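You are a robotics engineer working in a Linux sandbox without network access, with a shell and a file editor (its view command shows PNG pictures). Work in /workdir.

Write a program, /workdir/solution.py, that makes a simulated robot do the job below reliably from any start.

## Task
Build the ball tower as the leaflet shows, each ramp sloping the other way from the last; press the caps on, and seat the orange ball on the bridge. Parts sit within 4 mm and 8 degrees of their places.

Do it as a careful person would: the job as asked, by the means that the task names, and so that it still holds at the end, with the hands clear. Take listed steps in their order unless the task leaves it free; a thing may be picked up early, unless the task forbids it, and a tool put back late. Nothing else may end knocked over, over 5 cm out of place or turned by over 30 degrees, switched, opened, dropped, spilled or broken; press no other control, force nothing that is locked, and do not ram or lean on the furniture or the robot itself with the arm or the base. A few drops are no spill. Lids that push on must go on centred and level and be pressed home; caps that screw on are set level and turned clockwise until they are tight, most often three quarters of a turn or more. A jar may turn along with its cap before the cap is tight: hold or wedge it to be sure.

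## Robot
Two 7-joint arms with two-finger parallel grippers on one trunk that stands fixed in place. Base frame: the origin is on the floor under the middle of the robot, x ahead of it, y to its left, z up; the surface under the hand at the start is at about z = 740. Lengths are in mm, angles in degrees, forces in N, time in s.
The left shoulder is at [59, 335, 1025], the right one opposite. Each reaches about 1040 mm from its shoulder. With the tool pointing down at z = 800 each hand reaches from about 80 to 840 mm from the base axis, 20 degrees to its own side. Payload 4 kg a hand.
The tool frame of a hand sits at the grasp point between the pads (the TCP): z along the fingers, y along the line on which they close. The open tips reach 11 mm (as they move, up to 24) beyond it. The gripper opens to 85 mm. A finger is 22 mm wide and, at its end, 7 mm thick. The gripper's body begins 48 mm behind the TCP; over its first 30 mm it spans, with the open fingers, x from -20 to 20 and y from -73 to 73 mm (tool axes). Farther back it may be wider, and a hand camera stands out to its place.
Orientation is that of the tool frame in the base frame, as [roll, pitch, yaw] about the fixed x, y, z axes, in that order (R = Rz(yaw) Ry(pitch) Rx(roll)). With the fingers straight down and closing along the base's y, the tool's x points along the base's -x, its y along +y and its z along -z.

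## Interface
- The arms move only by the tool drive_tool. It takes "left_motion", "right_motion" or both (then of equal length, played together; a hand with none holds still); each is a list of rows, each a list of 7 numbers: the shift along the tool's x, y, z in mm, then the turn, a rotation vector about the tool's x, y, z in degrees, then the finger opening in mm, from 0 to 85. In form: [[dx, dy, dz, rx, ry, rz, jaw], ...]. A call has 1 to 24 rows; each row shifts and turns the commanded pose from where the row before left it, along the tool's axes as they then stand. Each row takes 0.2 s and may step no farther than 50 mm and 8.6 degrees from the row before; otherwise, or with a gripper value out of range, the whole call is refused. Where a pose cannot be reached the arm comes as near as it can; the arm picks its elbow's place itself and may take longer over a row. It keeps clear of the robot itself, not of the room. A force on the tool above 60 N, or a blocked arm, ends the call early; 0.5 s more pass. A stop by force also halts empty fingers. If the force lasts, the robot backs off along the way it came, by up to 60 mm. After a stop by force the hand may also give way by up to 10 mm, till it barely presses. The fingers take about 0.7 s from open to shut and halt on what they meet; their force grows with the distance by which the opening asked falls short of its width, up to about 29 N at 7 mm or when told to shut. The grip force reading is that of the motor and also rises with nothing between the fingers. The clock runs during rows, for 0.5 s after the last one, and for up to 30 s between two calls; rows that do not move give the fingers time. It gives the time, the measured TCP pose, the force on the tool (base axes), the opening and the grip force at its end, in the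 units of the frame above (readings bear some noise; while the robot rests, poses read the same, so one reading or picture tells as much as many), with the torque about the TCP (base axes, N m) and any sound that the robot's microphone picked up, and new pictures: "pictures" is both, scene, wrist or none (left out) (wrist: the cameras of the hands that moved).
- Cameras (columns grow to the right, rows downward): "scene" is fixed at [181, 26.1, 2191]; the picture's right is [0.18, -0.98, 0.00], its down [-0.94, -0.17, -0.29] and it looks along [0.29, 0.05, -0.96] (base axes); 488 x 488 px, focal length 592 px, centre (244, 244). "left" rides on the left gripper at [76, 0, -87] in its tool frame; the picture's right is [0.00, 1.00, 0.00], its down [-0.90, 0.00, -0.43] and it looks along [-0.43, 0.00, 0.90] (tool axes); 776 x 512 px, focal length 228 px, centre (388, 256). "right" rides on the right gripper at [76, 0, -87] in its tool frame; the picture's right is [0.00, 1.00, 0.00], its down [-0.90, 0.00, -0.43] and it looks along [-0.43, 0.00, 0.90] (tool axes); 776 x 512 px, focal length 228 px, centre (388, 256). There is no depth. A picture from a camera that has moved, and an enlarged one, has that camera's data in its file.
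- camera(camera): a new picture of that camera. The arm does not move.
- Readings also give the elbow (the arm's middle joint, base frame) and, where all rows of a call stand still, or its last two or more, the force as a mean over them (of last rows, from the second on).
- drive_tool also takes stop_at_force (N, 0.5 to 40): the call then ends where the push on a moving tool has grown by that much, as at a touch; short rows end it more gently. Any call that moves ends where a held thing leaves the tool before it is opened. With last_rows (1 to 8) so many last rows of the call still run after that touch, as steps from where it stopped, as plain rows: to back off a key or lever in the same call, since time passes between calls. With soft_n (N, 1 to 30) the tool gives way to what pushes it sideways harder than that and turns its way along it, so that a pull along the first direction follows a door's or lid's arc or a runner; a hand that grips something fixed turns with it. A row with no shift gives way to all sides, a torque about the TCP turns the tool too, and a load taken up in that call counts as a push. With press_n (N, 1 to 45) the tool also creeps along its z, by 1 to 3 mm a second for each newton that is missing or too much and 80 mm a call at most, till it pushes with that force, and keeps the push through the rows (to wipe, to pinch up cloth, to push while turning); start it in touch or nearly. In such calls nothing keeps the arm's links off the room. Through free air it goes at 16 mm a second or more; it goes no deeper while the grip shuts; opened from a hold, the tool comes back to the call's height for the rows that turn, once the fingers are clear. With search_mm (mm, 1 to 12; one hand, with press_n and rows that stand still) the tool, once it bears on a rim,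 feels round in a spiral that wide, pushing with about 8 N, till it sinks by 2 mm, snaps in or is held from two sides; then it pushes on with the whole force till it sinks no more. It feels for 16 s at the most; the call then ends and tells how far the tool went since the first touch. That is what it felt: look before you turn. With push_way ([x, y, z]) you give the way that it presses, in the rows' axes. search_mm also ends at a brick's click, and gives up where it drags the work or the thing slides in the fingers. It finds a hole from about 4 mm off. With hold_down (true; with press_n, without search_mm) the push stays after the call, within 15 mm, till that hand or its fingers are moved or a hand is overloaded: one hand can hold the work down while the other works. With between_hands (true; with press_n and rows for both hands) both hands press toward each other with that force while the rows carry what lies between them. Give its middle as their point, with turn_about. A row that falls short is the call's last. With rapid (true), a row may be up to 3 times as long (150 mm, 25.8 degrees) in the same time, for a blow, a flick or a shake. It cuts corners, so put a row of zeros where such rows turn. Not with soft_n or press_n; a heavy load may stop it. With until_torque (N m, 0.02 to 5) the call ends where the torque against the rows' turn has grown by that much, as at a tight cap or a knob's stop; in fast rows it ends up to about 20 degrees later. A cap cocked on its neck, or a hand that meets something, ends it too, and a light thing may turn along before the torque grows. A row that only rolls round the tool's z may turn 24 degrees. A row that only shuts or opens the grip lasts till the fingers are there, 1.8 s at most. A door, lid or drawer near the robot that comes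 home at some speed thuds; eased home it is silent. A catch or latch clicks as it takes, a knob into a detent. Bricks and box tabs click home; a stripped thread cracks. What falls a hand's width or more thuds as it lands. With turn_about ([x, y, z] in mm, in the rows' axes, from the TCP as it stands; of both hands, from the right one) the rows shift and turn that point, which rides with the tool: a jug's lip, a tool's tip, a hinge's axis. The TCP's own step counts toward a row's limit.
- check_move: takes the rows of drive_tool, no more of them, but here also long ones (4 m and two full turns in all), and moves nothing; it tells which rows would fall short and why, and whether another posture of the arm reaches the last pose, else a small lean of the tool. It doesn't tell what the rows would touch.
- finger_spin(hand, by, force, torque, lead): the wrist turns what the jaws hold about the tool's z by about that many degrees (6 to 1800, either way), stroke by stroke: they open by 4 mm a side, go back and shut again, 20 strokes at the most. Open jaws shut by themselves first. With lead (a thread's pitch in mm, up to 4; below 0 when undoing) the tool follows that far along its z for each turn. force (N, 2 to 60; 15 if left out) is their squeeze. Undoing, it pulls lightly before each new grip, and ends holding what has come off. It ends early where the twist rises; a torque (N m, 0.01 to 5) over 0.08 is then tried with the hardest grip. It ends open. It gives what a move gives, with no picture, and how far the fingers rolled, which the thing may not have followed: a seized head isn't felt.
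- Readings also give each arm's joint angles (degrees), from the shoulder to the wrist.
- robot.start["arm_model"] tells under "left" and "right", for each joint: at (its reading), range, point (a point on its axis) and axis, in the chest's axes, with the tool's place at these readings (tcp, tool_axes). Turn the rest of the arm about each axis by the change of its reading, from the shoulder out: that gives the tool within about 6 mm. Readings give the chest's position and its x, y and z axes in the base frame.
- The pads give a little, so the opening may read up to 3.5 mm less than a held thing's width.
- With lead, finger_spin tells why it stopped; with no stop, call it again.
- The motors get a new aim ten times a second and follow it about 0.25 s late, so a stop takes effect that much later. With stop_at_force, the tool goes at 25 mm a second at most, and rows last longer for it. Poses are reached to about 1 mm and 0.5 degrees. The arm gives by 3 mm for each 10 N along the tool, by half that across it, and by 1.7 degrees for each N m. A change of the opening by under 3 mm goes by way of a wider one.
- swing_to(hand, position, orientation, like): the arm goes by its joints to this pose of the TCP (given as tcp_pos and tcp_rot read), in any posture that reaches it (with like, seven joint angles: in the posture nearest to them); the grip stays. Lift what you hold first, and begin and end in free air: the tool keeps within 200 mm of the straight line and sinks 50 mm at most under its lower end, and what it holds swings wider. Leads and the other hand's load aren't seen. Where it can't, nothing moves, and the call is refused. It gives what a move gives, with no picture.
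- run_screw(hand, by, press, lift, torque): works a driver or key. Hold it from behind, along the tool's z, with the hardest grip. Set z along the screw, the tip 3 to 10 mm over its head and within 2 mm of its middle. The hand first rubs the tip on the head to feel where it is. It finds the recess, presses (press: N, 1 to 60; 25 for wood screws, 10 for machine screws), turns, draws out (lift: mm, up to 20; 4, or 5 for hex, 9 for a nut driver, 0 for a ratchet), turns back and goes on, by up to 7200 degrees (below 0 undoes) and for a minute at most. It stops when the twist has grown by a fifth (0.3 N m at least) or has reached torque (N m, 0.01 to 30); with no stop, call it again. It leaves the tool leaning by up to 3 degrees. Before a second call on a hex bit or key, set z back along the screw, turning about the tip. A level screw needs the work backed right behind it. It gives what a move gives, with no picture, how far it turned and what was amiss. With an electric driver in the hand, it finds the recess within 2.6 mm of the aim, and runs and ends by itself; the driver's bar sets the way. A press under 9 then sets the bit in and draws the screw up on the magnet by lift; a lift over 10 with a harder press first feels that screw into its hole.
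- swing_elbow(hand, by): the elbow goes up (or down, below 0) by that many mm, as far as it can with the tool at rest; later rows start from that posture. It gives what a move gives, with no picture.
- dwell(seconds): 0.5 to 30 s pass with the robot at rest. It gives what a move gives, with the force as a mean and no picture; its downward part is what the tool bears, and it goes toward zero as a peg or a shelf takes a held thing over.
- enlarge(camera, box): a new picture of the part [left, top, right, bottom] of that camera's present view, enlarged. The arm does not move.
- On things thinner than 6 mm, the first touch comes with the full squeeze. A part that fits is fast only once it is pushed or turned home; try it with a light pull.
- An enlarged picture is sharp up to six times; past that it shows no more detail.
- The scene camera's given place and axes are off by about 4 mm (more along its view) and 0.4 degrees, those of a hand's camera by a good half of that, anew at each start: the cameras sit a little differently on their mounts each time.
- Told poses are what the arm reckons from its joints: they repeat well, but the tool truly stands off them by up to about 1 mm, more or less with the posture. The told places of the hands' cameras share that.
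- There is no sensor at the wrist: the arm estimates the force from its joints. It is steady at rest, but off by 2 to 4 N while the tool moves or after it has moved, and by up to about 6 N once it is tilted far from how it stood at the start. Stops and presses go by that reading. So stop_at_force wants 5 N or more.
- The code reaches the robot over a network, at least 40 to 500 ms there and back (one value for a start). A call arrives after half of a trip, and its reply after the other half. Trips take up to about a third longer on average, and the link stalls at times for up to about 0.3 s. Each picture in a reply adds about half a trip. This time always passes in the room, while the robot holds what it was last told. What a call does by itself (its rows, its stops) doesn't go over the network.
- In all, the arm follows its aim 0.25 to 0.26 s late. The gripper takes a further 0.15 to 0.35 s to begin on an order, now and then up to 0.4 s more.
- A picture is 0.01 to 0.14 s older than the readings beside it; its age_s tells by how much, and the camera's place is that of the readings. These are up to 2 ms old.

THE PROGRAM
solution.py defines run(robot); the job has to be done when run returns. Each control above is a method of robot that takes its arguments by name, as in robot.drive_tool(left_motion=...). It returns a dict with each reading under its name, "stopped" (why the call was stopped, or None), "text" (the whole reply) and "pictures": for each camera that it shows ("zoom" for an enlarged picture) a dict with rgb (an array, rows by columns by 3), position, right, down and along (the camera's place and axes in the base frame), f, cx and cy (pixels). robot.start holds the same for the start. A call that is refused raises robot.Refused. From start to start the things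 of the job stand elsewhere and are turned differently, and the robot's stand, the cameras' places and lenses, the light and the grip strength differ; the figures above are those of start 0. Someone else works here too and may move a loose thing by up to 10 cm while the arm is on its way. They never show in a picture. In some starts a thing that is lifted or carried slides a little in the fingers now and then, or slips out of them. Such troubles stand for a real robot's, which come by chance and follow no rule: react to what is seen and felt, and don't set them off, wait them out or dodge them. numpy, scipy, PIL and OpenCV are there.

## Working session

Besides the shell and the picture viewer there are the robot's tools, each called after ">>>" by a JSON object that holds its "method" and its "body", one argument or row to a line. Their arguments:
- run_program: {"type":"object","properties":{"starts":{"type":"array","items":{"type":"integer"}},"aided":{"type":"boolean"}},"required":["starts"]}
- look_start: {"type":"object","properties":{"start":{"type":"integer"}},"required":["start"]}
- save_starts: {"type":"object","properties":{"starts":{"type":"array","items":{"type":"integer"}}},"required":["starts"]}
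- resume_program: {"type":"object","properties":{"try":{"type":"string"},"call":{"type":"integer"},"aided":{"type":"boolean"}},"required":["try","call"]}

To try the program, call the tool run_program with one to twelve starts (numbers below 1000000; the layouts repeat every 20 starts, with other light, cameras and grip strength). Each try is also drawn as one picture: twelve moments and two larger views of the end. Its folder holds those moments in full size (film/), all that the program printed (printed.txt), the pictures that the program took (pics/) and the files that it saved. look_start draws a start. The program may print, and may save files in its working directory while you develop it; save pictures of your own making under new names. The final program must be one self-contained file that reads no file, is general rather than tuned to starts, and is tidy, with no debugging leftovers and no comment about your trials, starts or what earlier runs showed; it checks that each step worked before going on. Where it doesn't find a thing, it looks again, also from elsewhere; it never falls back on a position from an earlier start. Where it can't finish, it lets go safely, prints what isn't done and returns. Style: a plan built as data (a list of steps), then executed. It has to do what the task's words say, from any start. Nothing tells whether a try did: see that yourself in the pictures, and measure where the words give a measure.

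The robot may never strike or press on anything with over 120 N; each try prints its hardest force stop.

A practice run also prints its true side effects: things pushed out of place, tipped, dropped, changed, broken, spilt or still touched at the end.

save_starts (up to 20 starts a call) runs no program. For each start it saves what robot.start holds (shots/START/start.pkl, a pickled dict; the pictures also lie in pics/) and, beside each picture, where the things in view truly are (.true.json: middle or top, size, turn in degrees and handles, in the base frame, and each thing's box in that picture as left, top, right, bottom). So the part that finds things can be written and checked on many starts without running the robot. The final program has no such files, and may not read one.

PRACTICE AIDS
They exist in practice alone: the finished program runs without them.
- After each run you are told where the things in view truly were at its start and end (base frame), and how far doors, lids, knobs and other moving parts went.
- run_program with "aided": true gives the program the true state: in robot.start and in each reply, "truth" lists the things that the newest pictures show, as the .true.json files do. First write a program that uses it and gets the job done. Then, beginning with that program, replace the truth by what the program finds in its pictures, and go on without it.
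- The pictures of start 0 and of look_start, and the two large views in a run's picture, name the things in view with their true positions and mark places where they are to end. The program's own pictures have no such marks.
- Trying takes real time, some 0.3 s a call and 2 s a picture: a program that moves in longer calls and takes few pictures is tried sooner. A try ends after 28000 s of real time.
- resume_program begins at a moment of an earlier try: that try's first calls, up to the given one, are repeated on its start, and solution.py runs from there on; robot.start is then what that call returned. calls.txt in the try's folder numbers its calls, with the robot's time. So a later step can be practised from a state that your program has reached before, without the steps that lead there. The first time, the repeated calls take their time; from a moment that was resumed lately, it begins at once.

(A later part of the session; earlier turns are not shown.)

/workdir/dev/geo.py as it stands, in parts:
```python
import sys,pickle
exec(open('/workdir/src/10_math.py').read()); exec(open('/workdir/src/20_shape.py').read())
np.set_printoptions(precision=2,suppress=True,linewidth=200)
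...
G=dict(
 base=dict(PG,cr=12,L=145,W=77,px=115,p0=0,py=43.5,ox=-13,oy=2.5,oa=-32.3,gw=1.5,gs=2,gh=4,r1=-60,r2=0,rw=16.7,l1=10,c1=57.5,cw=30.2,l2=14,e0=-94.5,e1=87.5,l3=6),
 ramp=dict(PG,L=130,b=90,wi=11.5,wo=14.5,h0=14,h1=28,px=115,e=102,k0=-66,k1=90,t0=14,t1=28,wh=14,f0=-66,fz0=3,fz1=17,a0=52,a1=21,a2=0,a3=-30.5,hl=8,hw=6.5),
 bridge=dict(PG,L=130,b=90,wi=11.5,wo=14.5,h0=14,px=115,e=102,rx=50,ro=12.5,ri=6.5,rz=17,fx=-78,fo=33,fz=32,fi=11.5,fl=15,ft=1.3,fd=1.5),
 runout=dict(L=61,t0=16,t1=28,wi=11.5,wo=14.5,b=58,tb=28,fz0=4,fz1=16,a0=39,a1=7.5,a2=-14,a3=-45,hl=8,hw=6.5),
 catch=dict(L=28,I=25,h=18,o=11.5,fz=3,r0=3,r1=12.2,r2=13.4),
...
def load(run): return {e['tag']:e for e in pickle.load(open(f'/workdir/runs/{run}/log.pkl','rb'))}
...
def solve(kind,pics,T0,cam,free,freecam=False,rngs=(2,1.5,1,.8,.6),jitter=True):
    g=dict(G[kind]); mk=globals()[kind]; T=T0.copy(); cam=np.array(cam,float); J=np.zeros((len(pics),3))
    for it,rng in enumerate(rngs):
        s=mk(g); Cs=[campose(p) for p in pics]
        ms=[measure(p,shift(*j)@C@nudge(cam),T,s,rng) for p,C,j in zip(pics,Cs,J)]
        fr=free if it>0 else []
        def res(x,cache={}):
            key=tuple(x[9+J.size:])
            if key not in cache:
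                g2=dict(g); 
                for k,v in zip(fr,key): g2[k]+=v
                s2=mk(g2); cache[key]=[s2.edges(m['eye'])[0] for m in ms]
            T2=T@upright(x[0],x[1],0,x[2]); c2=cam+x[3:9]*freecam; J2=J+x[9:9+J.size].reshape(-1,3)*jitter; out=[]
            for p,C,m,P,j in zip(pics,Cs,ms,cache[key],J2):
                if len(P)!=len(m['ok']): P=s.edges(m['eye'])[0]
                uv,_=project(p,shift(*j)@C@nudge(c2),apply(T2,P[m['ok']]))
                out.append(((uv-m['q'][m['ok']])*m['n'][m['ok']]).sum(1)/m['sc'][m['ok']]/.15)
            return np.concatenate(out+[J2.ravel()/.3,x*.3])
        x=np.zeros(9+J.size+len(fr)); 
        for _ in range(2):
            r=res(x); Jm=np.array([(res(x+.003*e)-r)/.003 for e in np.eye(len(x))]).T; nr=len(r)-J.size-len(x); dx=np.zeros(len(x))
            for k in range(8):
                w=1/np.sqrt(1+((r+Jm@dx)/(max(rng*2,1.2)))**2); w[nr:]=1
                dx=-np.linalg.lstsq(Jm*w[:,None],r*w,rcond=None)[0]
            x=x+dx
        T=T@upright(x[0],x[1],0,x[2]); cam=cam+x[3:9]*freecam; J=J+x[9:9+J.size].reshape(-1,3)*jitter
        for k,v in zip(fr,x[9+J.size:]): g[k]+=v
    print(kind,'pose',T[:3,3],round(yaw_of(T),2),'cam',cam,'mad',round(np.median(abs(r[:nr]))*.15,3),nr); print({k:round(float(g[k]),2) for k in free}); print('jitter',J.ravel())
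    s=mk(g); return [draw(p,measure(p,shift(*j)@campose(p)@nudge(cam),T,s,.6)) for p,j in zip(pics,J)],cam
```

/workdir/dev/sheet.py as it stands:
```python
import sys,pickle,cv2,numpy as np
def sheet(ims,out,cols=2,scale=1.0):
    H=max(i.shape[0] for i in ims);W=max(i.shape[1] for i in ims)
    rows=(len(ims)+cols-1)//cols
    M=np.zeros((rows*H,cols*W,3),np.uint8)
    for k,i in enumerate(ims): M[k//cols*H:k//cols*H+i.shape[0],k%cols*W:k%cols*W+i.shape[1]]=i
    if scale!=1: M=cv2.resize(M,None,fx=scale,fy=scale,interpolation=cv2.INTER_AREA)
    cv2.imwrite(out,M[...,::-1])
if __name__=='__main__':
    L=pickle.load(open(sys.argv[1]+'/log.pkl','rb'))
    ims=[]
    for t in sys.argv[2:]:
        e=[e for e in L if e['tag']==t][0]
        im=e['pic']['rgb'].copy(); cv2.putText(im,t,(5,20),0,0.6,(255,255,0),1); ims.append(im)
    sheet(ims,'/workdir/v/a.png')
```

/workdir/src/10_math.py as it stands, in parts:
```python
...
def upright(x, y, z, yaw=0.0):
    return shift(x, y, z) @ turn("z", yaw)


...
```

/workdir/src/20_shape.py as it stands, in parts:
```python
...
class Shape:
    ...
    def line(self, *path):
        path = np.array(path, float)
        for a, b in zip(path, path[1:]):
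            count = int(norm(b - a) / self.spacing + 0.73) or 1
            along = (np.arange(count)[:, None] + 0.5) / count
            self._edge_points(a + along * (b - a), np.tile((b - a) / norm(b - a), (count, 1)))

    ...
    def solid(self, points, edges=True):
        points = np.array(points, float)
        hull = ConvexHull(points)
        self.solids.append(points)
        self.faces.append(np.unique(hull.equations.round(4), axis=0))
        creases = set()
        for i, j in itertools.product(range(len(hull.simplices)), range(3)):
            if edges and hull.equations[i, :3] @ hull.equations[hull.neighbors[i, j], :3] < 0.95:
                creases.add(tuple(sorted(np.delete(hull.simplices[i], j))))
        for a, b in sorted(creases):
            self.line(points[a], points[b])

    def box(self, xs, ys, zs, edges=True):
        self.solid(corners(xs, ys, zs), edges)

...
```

View /workdir/v/a.png

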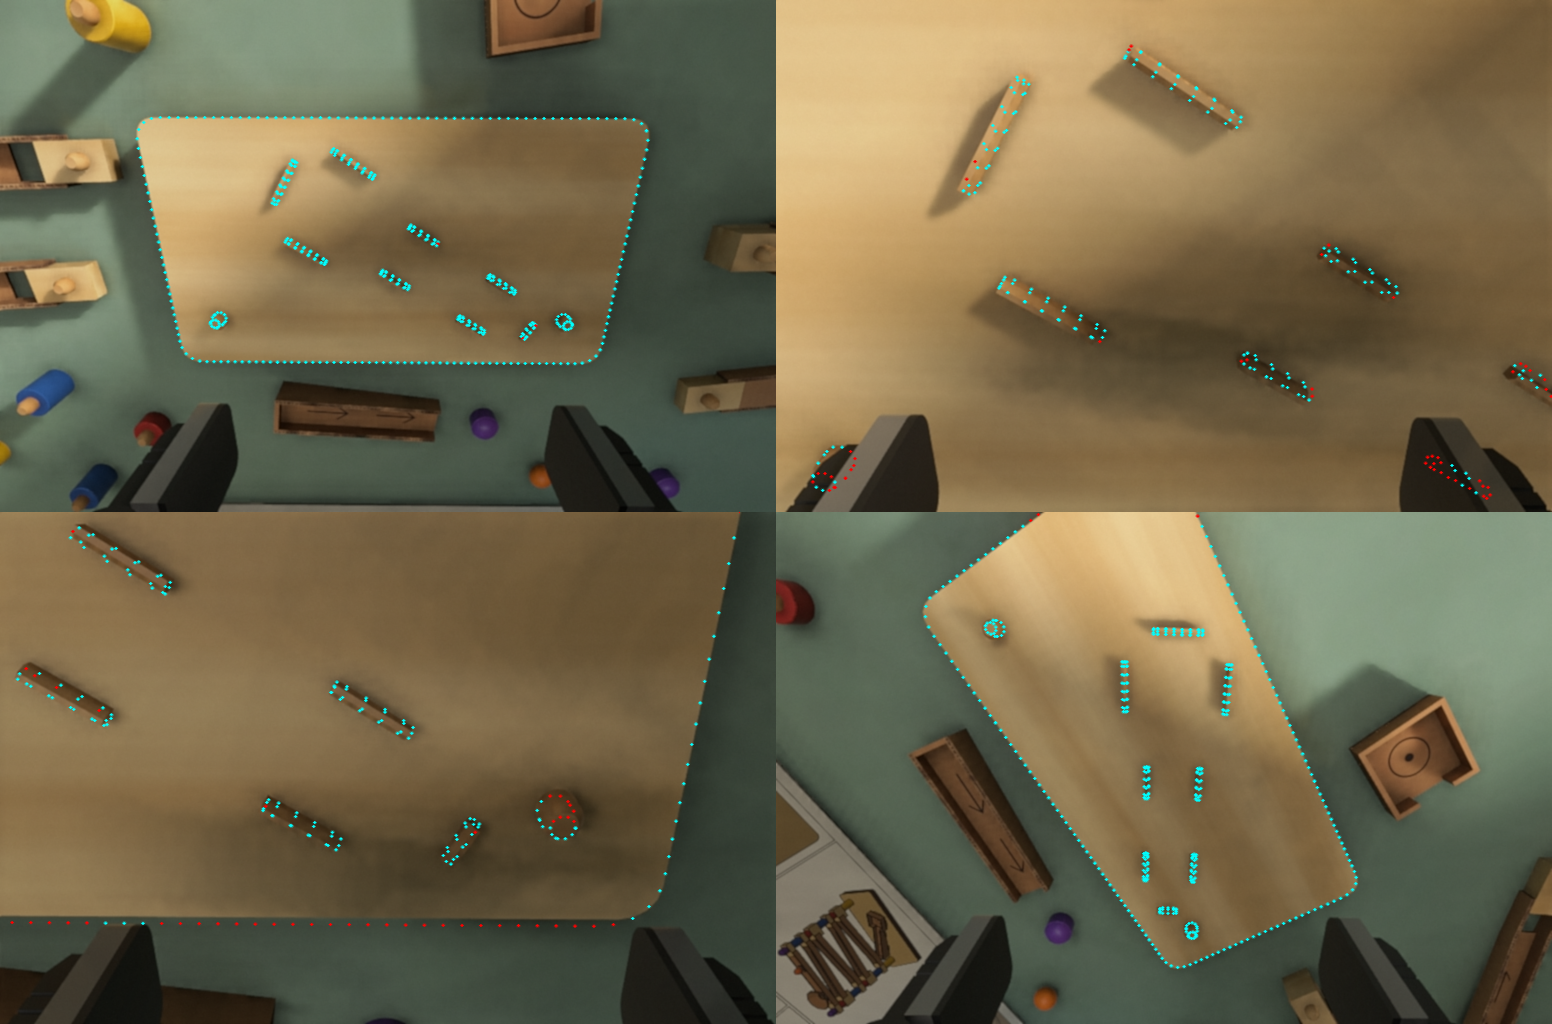

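```bash
cd /workdir/dev; sed -i 's|return np.concatenate(out+\[J2.ravel()/.3,x\*.3\])|return np.concatenate(out+[c2/np.array([1,1,1,.1,.1,.1]),J2.ravel()/.1,x*.3])|; s|nr=len(r)-J.size-len(x)|nr=len(r)-J.size-len(x)-6|' geo.py; cat > g1.py <<'EOF'
from geo import *
from sheet import sheet
D=load('005_start0');D3=load('003_start0')
pics=[e['pic'] for t,e in D.items() if t.startswith(('base','guides'))]+[D3[t]['pic'] for t in ('base_top','base_A','base_A_full','peg_obl')]
_,cam=solve('base',pics,upright(557,115,740,-90),np.zeros(6),[],True,(4,3,2,2,1))
ims,cam=solve('base',pics,upright(557,115,740,-90),cam,'cr px p0 py oy oa gw gs gh r1 r2 rw l1 c1 cw l2 e0 e1 l3'.split(),True,(2,2,1.5,1,.8,.6,.6))
sheet([ims[i] for i in (1,2,5,6,10,15)],'/workdir/v/a.png')
def S(kind,pre,T,free,extra=()):
    pics=[e['pic'] for t,e in D.items() if t.startswith(pre)]+[D3[t]['pic'] for t in extra]
    return solve(kind,pics,T,cam,free.split(),False,(4,2,1.5,1,.8,.6,.6))[0]
a=S('ramp','ramp',upright(550,455,740,-89),'pr ph pt L b wi wo h0 h1 px e k0 k1 t0 t1 wh f0 fz0 fz1 a0 a1 a2 a3 hl hw',('ramp_top','ramp_top_a','ramp_top_b'))
b=S('bridge','bridge',upright(652,468,740,-83),'pr ph pt L b wi wo h0 px e rx ro ri rz fx fo fz fi fl ft fd',('bridge_top','bridge_top_a','bridge_top_b'))
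c=S('runout','runout',upright(684,91,740,-98),'L t0 t1 wi wo b tb fz0 fz1 a0 a1 a2 a3 hl hw',('runout_top','runout_obl'))
d=S('catch','catch',upright(418,192,740,-82),'L I h o fz r0 r1 r2',('catch_top',))
sheet([a[0],a[4],b[0],b[1],c[0],d[0]],'/workdir/v/b.png')
EOF
time python3 g1.py
```

```text
base pose [557.44 113.74 740.  ] -89.85 cam [-0.13  1.23 -2.06 -0.07 -0.27 -0.42] mad 0.316 4055
{}
jitter [ 0.42 -0.51 -0.49 -0.59  0.44  0.23  0.25  0.32 -0.25  0.37  0.55 -0.42  0.15 -0.7  -0.62  0.19  0.82  0.2   0.13  0.22  0.05 -0.02 -1.28 -0.45 -0.16 -1.33 -0.41 -0.23  1.01  0.01 -0.04  0.73  0.05
  0.08  0.15 -0.3  -0.18  0.63  1.12 -0.06 -0.08  0.42 -0.31 -0.06  0.95  0.01 -0.93 -0.07]
base pose [557.34 114.81 740.  ] -89.84 cam [-0.14  1.48 -1.39 -0.03 -0.28 -0.46] mad 0.342 3801
{'cr': 12.0, 'px': 115.0, 'p0': -0.0, 'py': 43.5, 'oy': 2.5, 'oa': -32.3, 'gw': 1.5, 'gs': 2.0, 'gh': 4.0, 'r1': -60.0, 'r2': -0.0, 'rw': 16.7, 'l1': 10.0, 'c1': 57.5, 'cw': 30.2, 'l2': 14.0, 'e0': -94.5, 'e1': 87.5, 'l3': 6.0}
jitter [ 0.04 -0.16 -0.07 -0.1   0.44 -0.13 -0.03 -0.02 -0.14  0.09  0.26 -0.08  0.16 -0.15 -0.03  0.08  0.69 -0.1  -0.19  0.17  0.04  0.23 -0.41  0.07  0.02 -0.19  0.01 -0.07 -0.2   0.08  0.23  0.14  0.19
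  0.08  0.14  0.02 -0.1  -0.09  0.24  0.01  0.03 -0.23 -0.47 -0.37  0.22  0.04 -0.28 -0.07]
ramp pose [550.41 455.43 740.  ] -88.5 cam [-0.14  1.48 -1.39 -0.03 -0.28 -0.46] mad 0.457 1807
{'pr': 4.88, 'ph': 15.29, 'pt': 2.98, 'L': 129.76, 'b': 89.58, 'wi': 11.62, 'wo': 14.78, 'h0': 13.54, 'h1': 27.31, 'px': 114.62, 'e': 109.14, 'k0': -66.58, 'k1': 99.77, 't0': 10.12, 't1': 25.36, 'wh': 6.69, 'f0': -60.55, 'fz0': 11.1, 'fz1': 22.22, 'a0': 20.87, 'a1': 18.53, 'a2': -29.69, 'a3': -30.87, 'hl': 3.92, 'hw': 0.5}
jitter [ 0.44  0.14 -0.05  1.19  0.16 -0.67 -0.56 -0.09 -0.14 -0.4  -0.05 -0.   -0.38 -0.14  0.   -0.29 -0.01  0.05]
bridge pose [652.06 465.45 740.  ] -82.52 cam [-0.14  1.48 -1.39 -0.03 -0.28 -0.46] mad 0.251 1475
{'pr': 5.2, 'ph': 6.5, 'pt': 3.2, 'L': 130.0, 'b': 90.0, 'wi': 11.5, 'wo': 14.5, 'h0': 14.0, 'px': 115.0, 'e': 102.0, 'rx': 50.0, 'ro': 12.5, 'ri': 6.5, 'rz': 17.0, 'fx': -78.0, 'fo': 33.0, 'fz': 32.0, 'fi': 11.5, 'fl': 15.0, 'ft': 1.3, 'fd': 1.5}
jitter [-0.19 -0.12  0.03 -0.17 -0.23  0.02  0.09  0.23 -0.11  0.08 -0.09 -0.07  0.12  0.03 -0.04  0.27 -0.15 -0.08 -0.1   0.14 -0.34 -0.01 -0.07 -0.02 -0.09  0.27 -0.13]
runout pose [683.82  91.2  740.  ] -97.5 cam [-0.14  1.48 -1.39 -0.03 -0.28 -0.46] mad 0.168 1854
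{'L': 61.0, 't0': 16.0, 't1': 28.0, 'wi': 11.5, 'wo': 14.5, 'b': 58.0, 'tb': 28.0, 'fz0': 4.0, 'fz1': 16.0, 'a0': 39.0, 'a1': 7.5, 'a2': -14.0, 'a3': -45.0, 'hl': 8.0, 'hw': 6.5}
jitter [ 0.01  0.51  0.    0.21  0.09  0.17 -0.09 -0.23  0.26 -0.36 -0.03  0.25  0.23 -0.33  0.52]
catch pose [418.03 191.93 740.  ] -81.88 cam [-0.14  1.48 -1.39 -0.03 -0.28 -0.46] mad 0.026 996
{'L': 27.93, 'I': 24.78, 'h': 17.58, 'o': 11.43, 'fz': 3.81, 'r0': 2.8, 'r1': 12.19, 'r2': 13.32}
jitter [ 0.14 -0.32 -0.09  0.12  0.03  0.07 -0.25  0.14  0.12 -0.01  0.15 -0.26]
real	0m17.662s
user	0m26.237s
sys	0m0.224s
```

View /workdir/v/b.png

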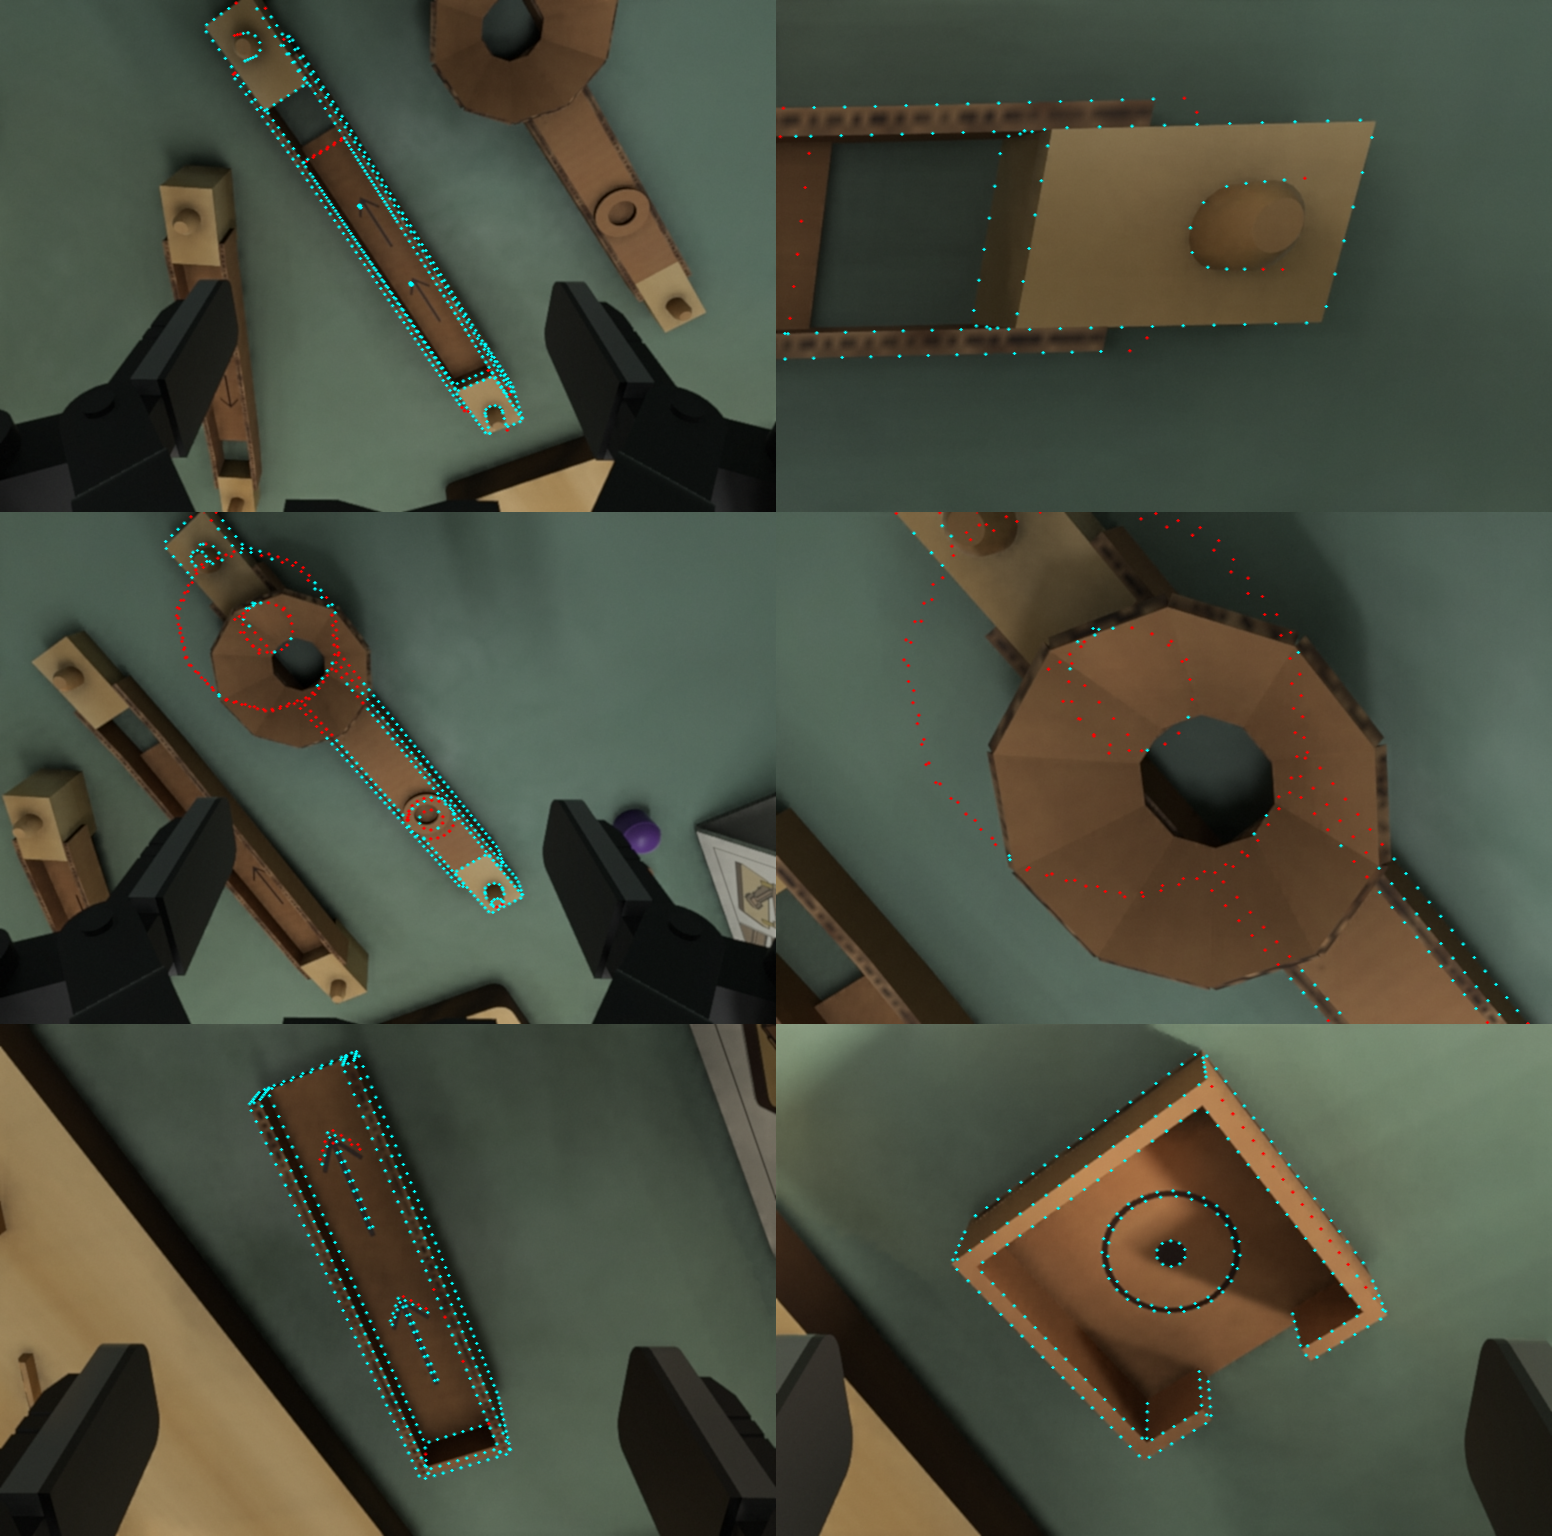

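```bash
cd /workdir/dev; python3 - <<'EOF'
p='/workdir/src/20_shape.py'; s=open(p).read()
a=s.index("        points = np.array(points, float)\n        hull"); b=s.index("    def box(")
s=s[:a]+'''        points = np.array(points, float)
        planes = ConvexHull(points).equations
        faces = planes[~np.tril(planes[:, :3] @ planes[:, :3].T > 0.99999, -1).any(1)]
        self.solids.append(points)
        self.faces.append(faces)
        if edges:
            on_face = np.abs(points @ faces[:, :3].T + faces[:, 3]) < 0.01
            for a, b in itertools.combinations(range(len(points)), 2):
                if (on_face[a] & on_face[b]).sum() > 1:
                    self.line(points[a], points[b])

'''+s[b:]
open(p,'w').write(s)
EOF
sed -i 's/rx=50,/rx=46,/; s/fx=-78,fo=33,fz=32/fx=-57,fo=33,fz=31/' geo.py; time python3 g1.py | grep -v -e jitter -e '^  *[-0-9]'
```

```text
base pose [557.44 113.74 740.  ] -89.85 cam [-0.11  1.23 -2.05 -0.07 -0.27 -0.42] mad 0.316 4054
{}
base pose [557.34 114.81 740.  ] -89.84 cam [-0.14  1.48 -1.39 -0.03 -0.28 -0.46] mad 0.344 3804
{'cr': 12.0, 'px': 115.0, 'p0': 0.0, 'py': 43.5, 'oy': 2.5, 'oa': -32.3, 'gw': 1.5, 'gs': 2.0, 'gh': 4.0, 'r1': -60.0, 'r2': -0.0, 'rw': 16.7, 'l1': 10.0, 'c1': 57.5, 'cw': 30.2, 'l2': 14.0, 'e0': -94.5, 'e1': 87.5, 'l3': 6.0}
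ramp pose [550.41 455.43 740.  ] -88.5 cam [-0.14  1.48 -1.39 -0.03 -0.28 -0.46] mad 0.452 1807
{'pr': 4.88, 'ph': 15.29, 'pt': 2.98, 'L': 129.76, 'b': 89.58, 'wi': 11.62, 'wo': 14.78, 'h0': 13.54, 'h1': 27.31, 'px': 114.62, 'e': 109.14, 'k0': -66.58, 'k1': 99.77, 't0': 10.12, 't1': 25.36, 'wh': 6.69, 'f0': -60.55, 'fz0': 11.1, 'fz1': 22.22, 'a0': 20.87, 'a1': 18.53, 'a2': -29.69, 'a3': -30.87, 'hl': 3.92, 'hw': 0.5}
bridge pose [652.06 465.43 740.  ] -82.5 cam [-0.14  1.48 -1.39 -0.03 -0.28 -0.46] mad 0.289 2189
{'pr': 5.2, 'ph': 6.5, 'pt': 3.2, 'L': 130.0, 'b': 90.0, 'wi': 11.5, 'wo': 14.5, 'h0': 14.0, 'px': 115.0, 'e': 102.0, 'rx': 46.0, 'ro': 12.5, 'ri': 6.5, 'rz': 17.0, 'fx': -57.0, 'fo': 33.0, 'fz': 31.0, 'fi': 11.5, 'fl': 15.0, 'ft': 1.3, 'fd': 1.5}
runout pose [683.82  91.2  740.  ] -97.5 cam [-0.14  1.48 -1.39 -0.03 -0.28 -0.46] mad 0.168 1854
{'L': 61.0, 't0': 16.0, 't1': 28.0, 'wi': 11.5, 'wo': 14.5, 'b': 58.0, 'tb': 28.0, 'fz0': 4.0, 'fz1': 16.0, 'a0': 39.0, 'a1': 7.5, 'a2': -14.0, 'a3': -45.0, 'hl': 8.0, 'hw': 6.5}
catch pose [418.03 191.93 740.  ] -81.88 cam [-0.14  1.48 -1.39 -0.03 -0.28 -0.46] mad 0.026 996
{'L': 27.92, 'I': 24.78, 'h': 17.58, 'o': 11.43, 'fz': 3.81, 'r0': 2.8, 'r1': 12.19, 'r2': 13.32}
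real	0m16.542s
user	0m24.582s
sys	0m0.178s
```

View /workdir/v/b.png

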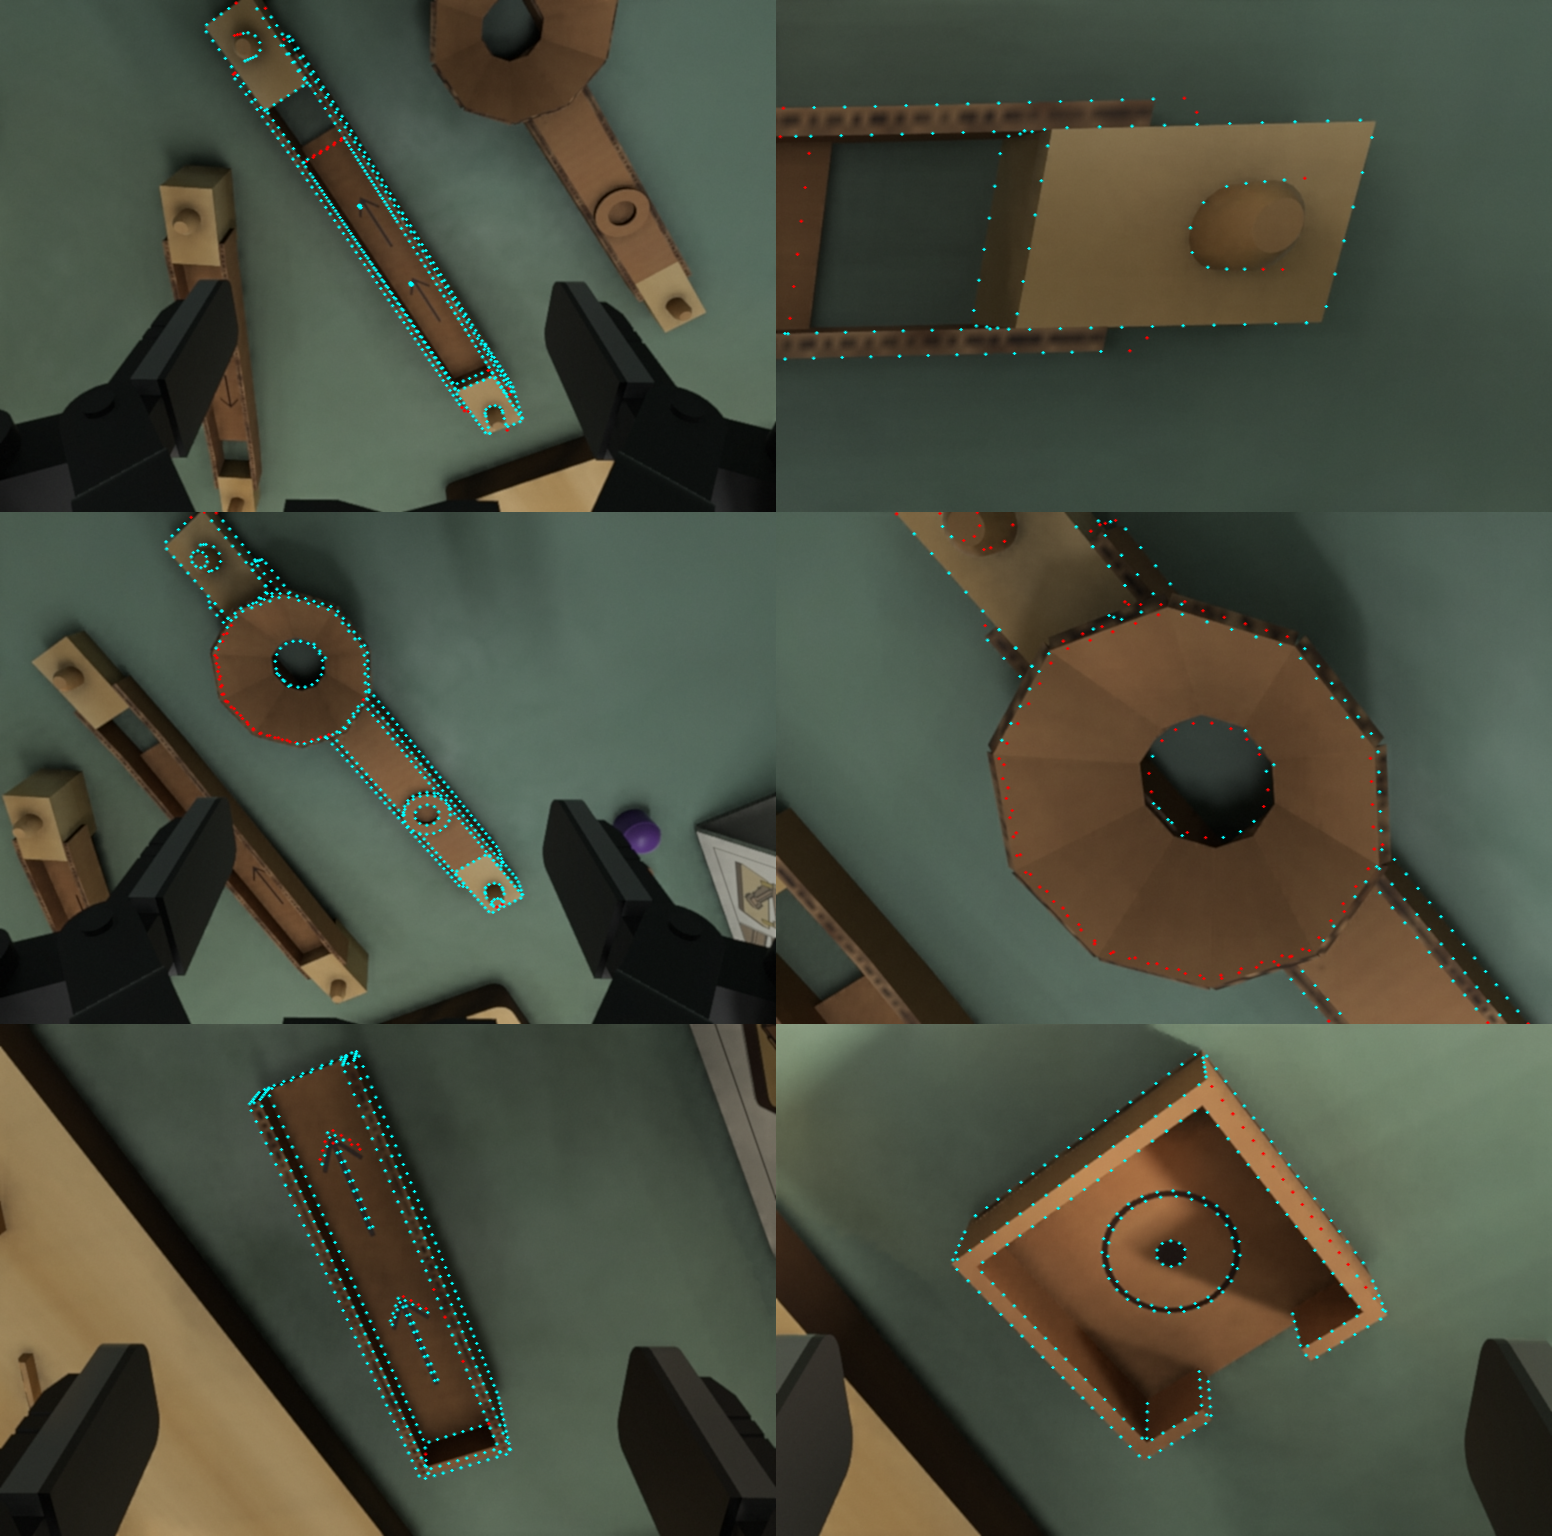

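```bash
cd /workdir/dev; sed -i 's/for _ in range(2):/for _ in range(1):/' geo.py; sed -i 's/(4,2,1.5,1,.8,.6,.6)/(4,2,2,2,1.5,1.5,1,1,.8,.6,.6,.5)/; s/(2,2,1.5,1,.8,.6,.6)/(2,2,2,1.5,1.5,1,1,.8,.6,.6)/' g1.py; cat >> g1.py <<'EOF'
e=solve('cap',[D[t]['pic'] for t in('cap1','cap2')],upright(694,193,740),cam,'r h dr dz dh'.split(),False,(6,4,3,2,1.5,1,.6,.5))[0]
f=solve('ball',[D[t]['pic'] for t in('ball1','ball2')]+[D3['balls']['pic']],upright(740,245,740),cam,['r'],False,(8,6,4,3,2,1.5,1,.6,.5))[0]
sheet(e+f[:2]+[ims[1],ims[2]],'/workdir/v/a.png')
EOF
time python3 g1.py | grep -v -e jitter -e '^  *[-0-9]'
```

```text
base pose [557.45 113.79 740.  ] -89.83 cam [-0.02  1.13 -2.02 -0.08 -0.28 -0.45] mad 0.334 4066
{}
base pose [557.22 115.18 740.  ] -89.98 cam [-0.58  1.4  -1.83 -0.05 -0.24 -0.32] mad 0.103 3669
{'cr': 10.34, 'px': 114.93, 'p0': -0.04, 'py': 44.94, 'oy': 4.34, 'oa': -32.01, 'gw': 1.16, 'gs': -0.13, 'gh': 6.08, 'r1': -56.63, 'r2': 3.31, 'rw': 16.2, 'l1': 10.03, 'c1': 60.2, 'cw': 29.67, 'l2': 13.17, 'e0': -92.23, 'e1': 89.43, 'l3': 5.98}
ramp pose [550.44 455.52 740.  ] -88.65 cam [-0.58  1.4  -1.83 -0.05 -0.24 -0.32] mad 0.108 2122
{'pr': 4.95, 'ph': 9.13, 'pt': 3.04, 'L': 129.89, 'b': 89.57, 'wi': 11.5, 'wo': 14.6, 'h0': 13.68, 'h1': 27.75, 'px': 114.79, 'e': 101.9, 'k0': -66.54, 'k1': 95.14, 't0': 13.25, 't1': 27.27, 'wh': 14.76, 'f0': -65.96, 'fz0': 2.92, 'fz1': 18.18, 'a0': 52.0, 'a1': 20.65, 'a2': -0.0, 'a3': -29.82, 'hl': 8.17, 'hw': 6.3}
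bridge pose [652.05 464.8  740.  ] -82.63 cam [-0.58  1.4  -1.83 -0.05 -0.24 -0.32] mad 0.084 2519
{'pr': 4.86, 'ph': 8.85, 'pt': 3.05, 'L': 130.07, 'b': 89.78, 'wi': 11.69, 'wo': 14.56, 'h0': 13.37, 'px': 114.87, 'e': 101.94, 'rx': 44.89, 'ro': 12.53, 'ri': 6.63, 'rz': 16.92, 'fx': -57.95, 'fo': 34.09, 'fz': 32.45, 'fi': 12.73, 'fl': 15.33, 'ft': 1.93, 'fd': 2.53}
runout pose [683.73  90.91 740.  ] -97.6 cam [-0.58  1.4  -1.83 -0.05 -0.24 -0.32] mad 0.054 1919
{'L': 60.81, 't0': 16.48, 't1': 27.51, 'wi': 11.39, 'wo': 14.52, 'b': 57.64, 'tb': 27.54, 'fz0': 5.99, 'fz1': 17.31, 'a0': 39.0, 'a1': 8.1, 'a2': -14.0, 'a3': -43.52, 'hl': 8.61, 'hw': 5.73}
catch pose [418.01 191.96 740.  ] -82.01 cam [-0.58  1.4  -1.83 -0.05 -0.24 -0.32] mad 0.025 996
{'L': 28.01, 'I': 24.85, 'h': 17.58, 'o': 11.46, 'fz': 3.78, 'r0': 2.81, 'r1': 12.23, 'r2': 13.36}
cap pose [695.55 188.41 740.  ] 0.16 cam [-0.58  1.4  -1.83 -0.05 -0.24 -0.32] mad 0.033 166
{'r': 10.44, 'h': 12.75, 'dr': 11.09, 'dz': 8.53, 'dh': 12.04}
ball pose [745.91 240.1  740.  ] 0.07 cam [-0.58  1.4  -1.83 -0.05 -0.24 -0.32] mad 0.038 120
{'r': 9.31}
real	0m14.285s
user	0m21.256s
sys	0m0.152s
```

View /workdir/v/a.png

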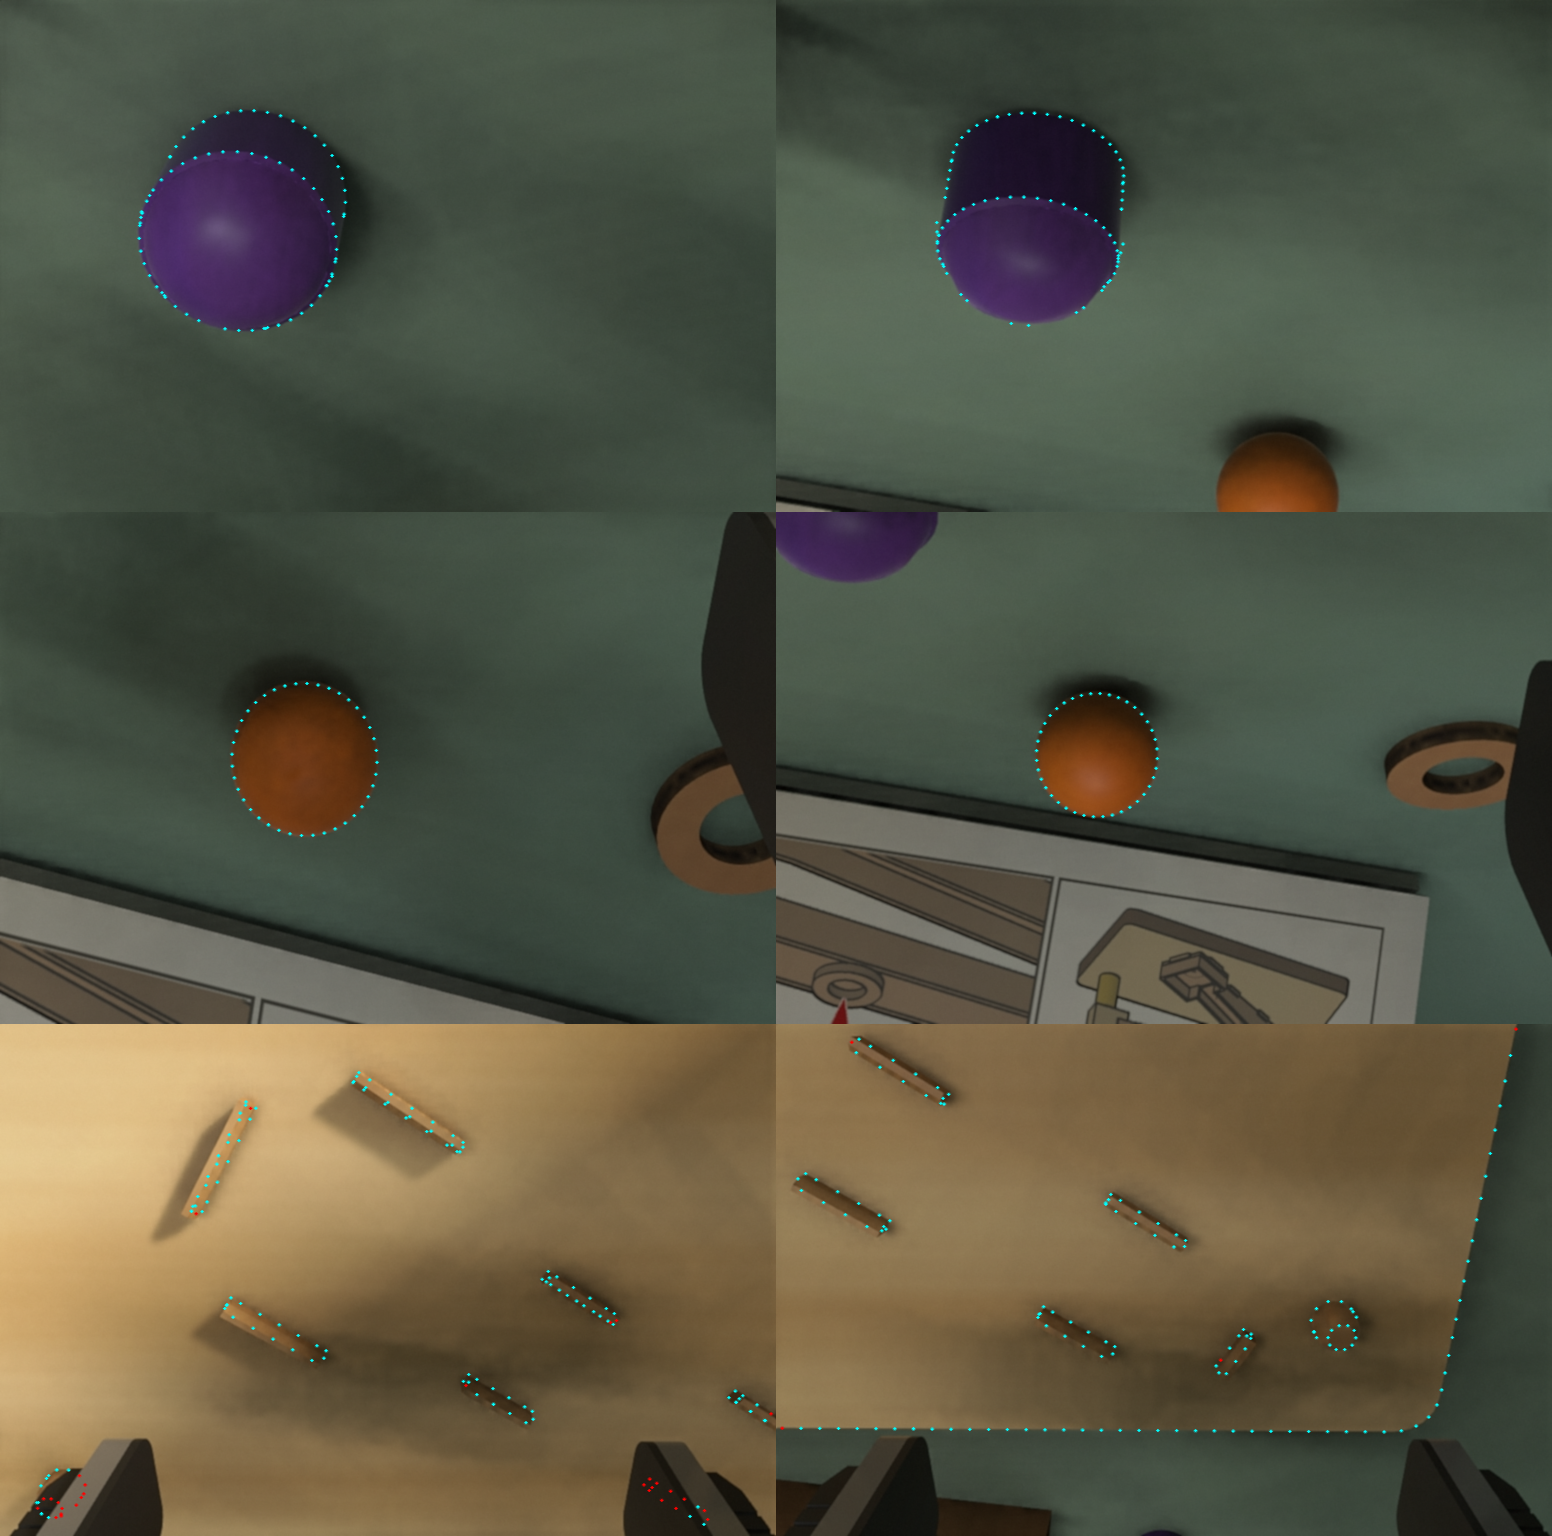

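```bash
cd /workdir/dev; cat > g2.py <<'EOF'
from geo import *
import geo
from sheet import sheet
D=load('005_start0');D3=load('003_start0')
G['base'].update(pr=5,ph=6.5,pt=3,cr=10,py=45,ox=-13,oy=3.6,oa=-32,gw=1.5,gs=3,gh=5,r1=-57,r2=3,rw=16.5,l1=10,c1=60,cw=30,l2=13,e0=-92.5,e1=89.5,l3=6)
pics=[e['pic'] for t,e in D.items() if t.startswith(('base','guides'))]+[D3[t]['pic'] for t in ('base_top','base_A','base_mid','peg_obl')]
ims,cam=solve('base',pics,upright(557.2,115.2,740,-90),[-0.58,1.4,-1.83,-0.05,-0.24,-0.32],'L W pr pt cr px p0 py oy oa gw gs gh r1 r2 rw l1 c1 cw l2 e0 e1 l3'.split(),True,(1,1,1,1,.8,.8,.6,.6,.5,.5,.4,.4))
sheet([ims[i] for i in (1,5,14,15)],'/workdir/v/a.png')
EOF
python3 g2.py | grep -v -e jitter -e '^  *[-0-9]'
```

```text
base pose [557.14 115.1  740.  ] -90.0 cam [-0.48  1.55 -2.5  -0.04 -0.25 -0.31] mad 0.066 3519
{'L': 145.3, 'W': 77.28, 'pr': 4.99, 'pt': 3.04, 'cr': 10.36, 'px': 115.06, 'p0': -0.03, 'py': 45.01, 'oy': 4.34, 'oa': -32.0, 'gw': 1.49, 'gs': -0.11, 'gh': 5.15, 'r1': -56.79, 'r2': 3.24, 'rw': 16.56, 'l1': 10.06, 'c1': 60.39, 'cw': 29.98, 'l2': 13.11, 'e0': -92.87, 'e1': 89.95, 'l3': 6.08}
```

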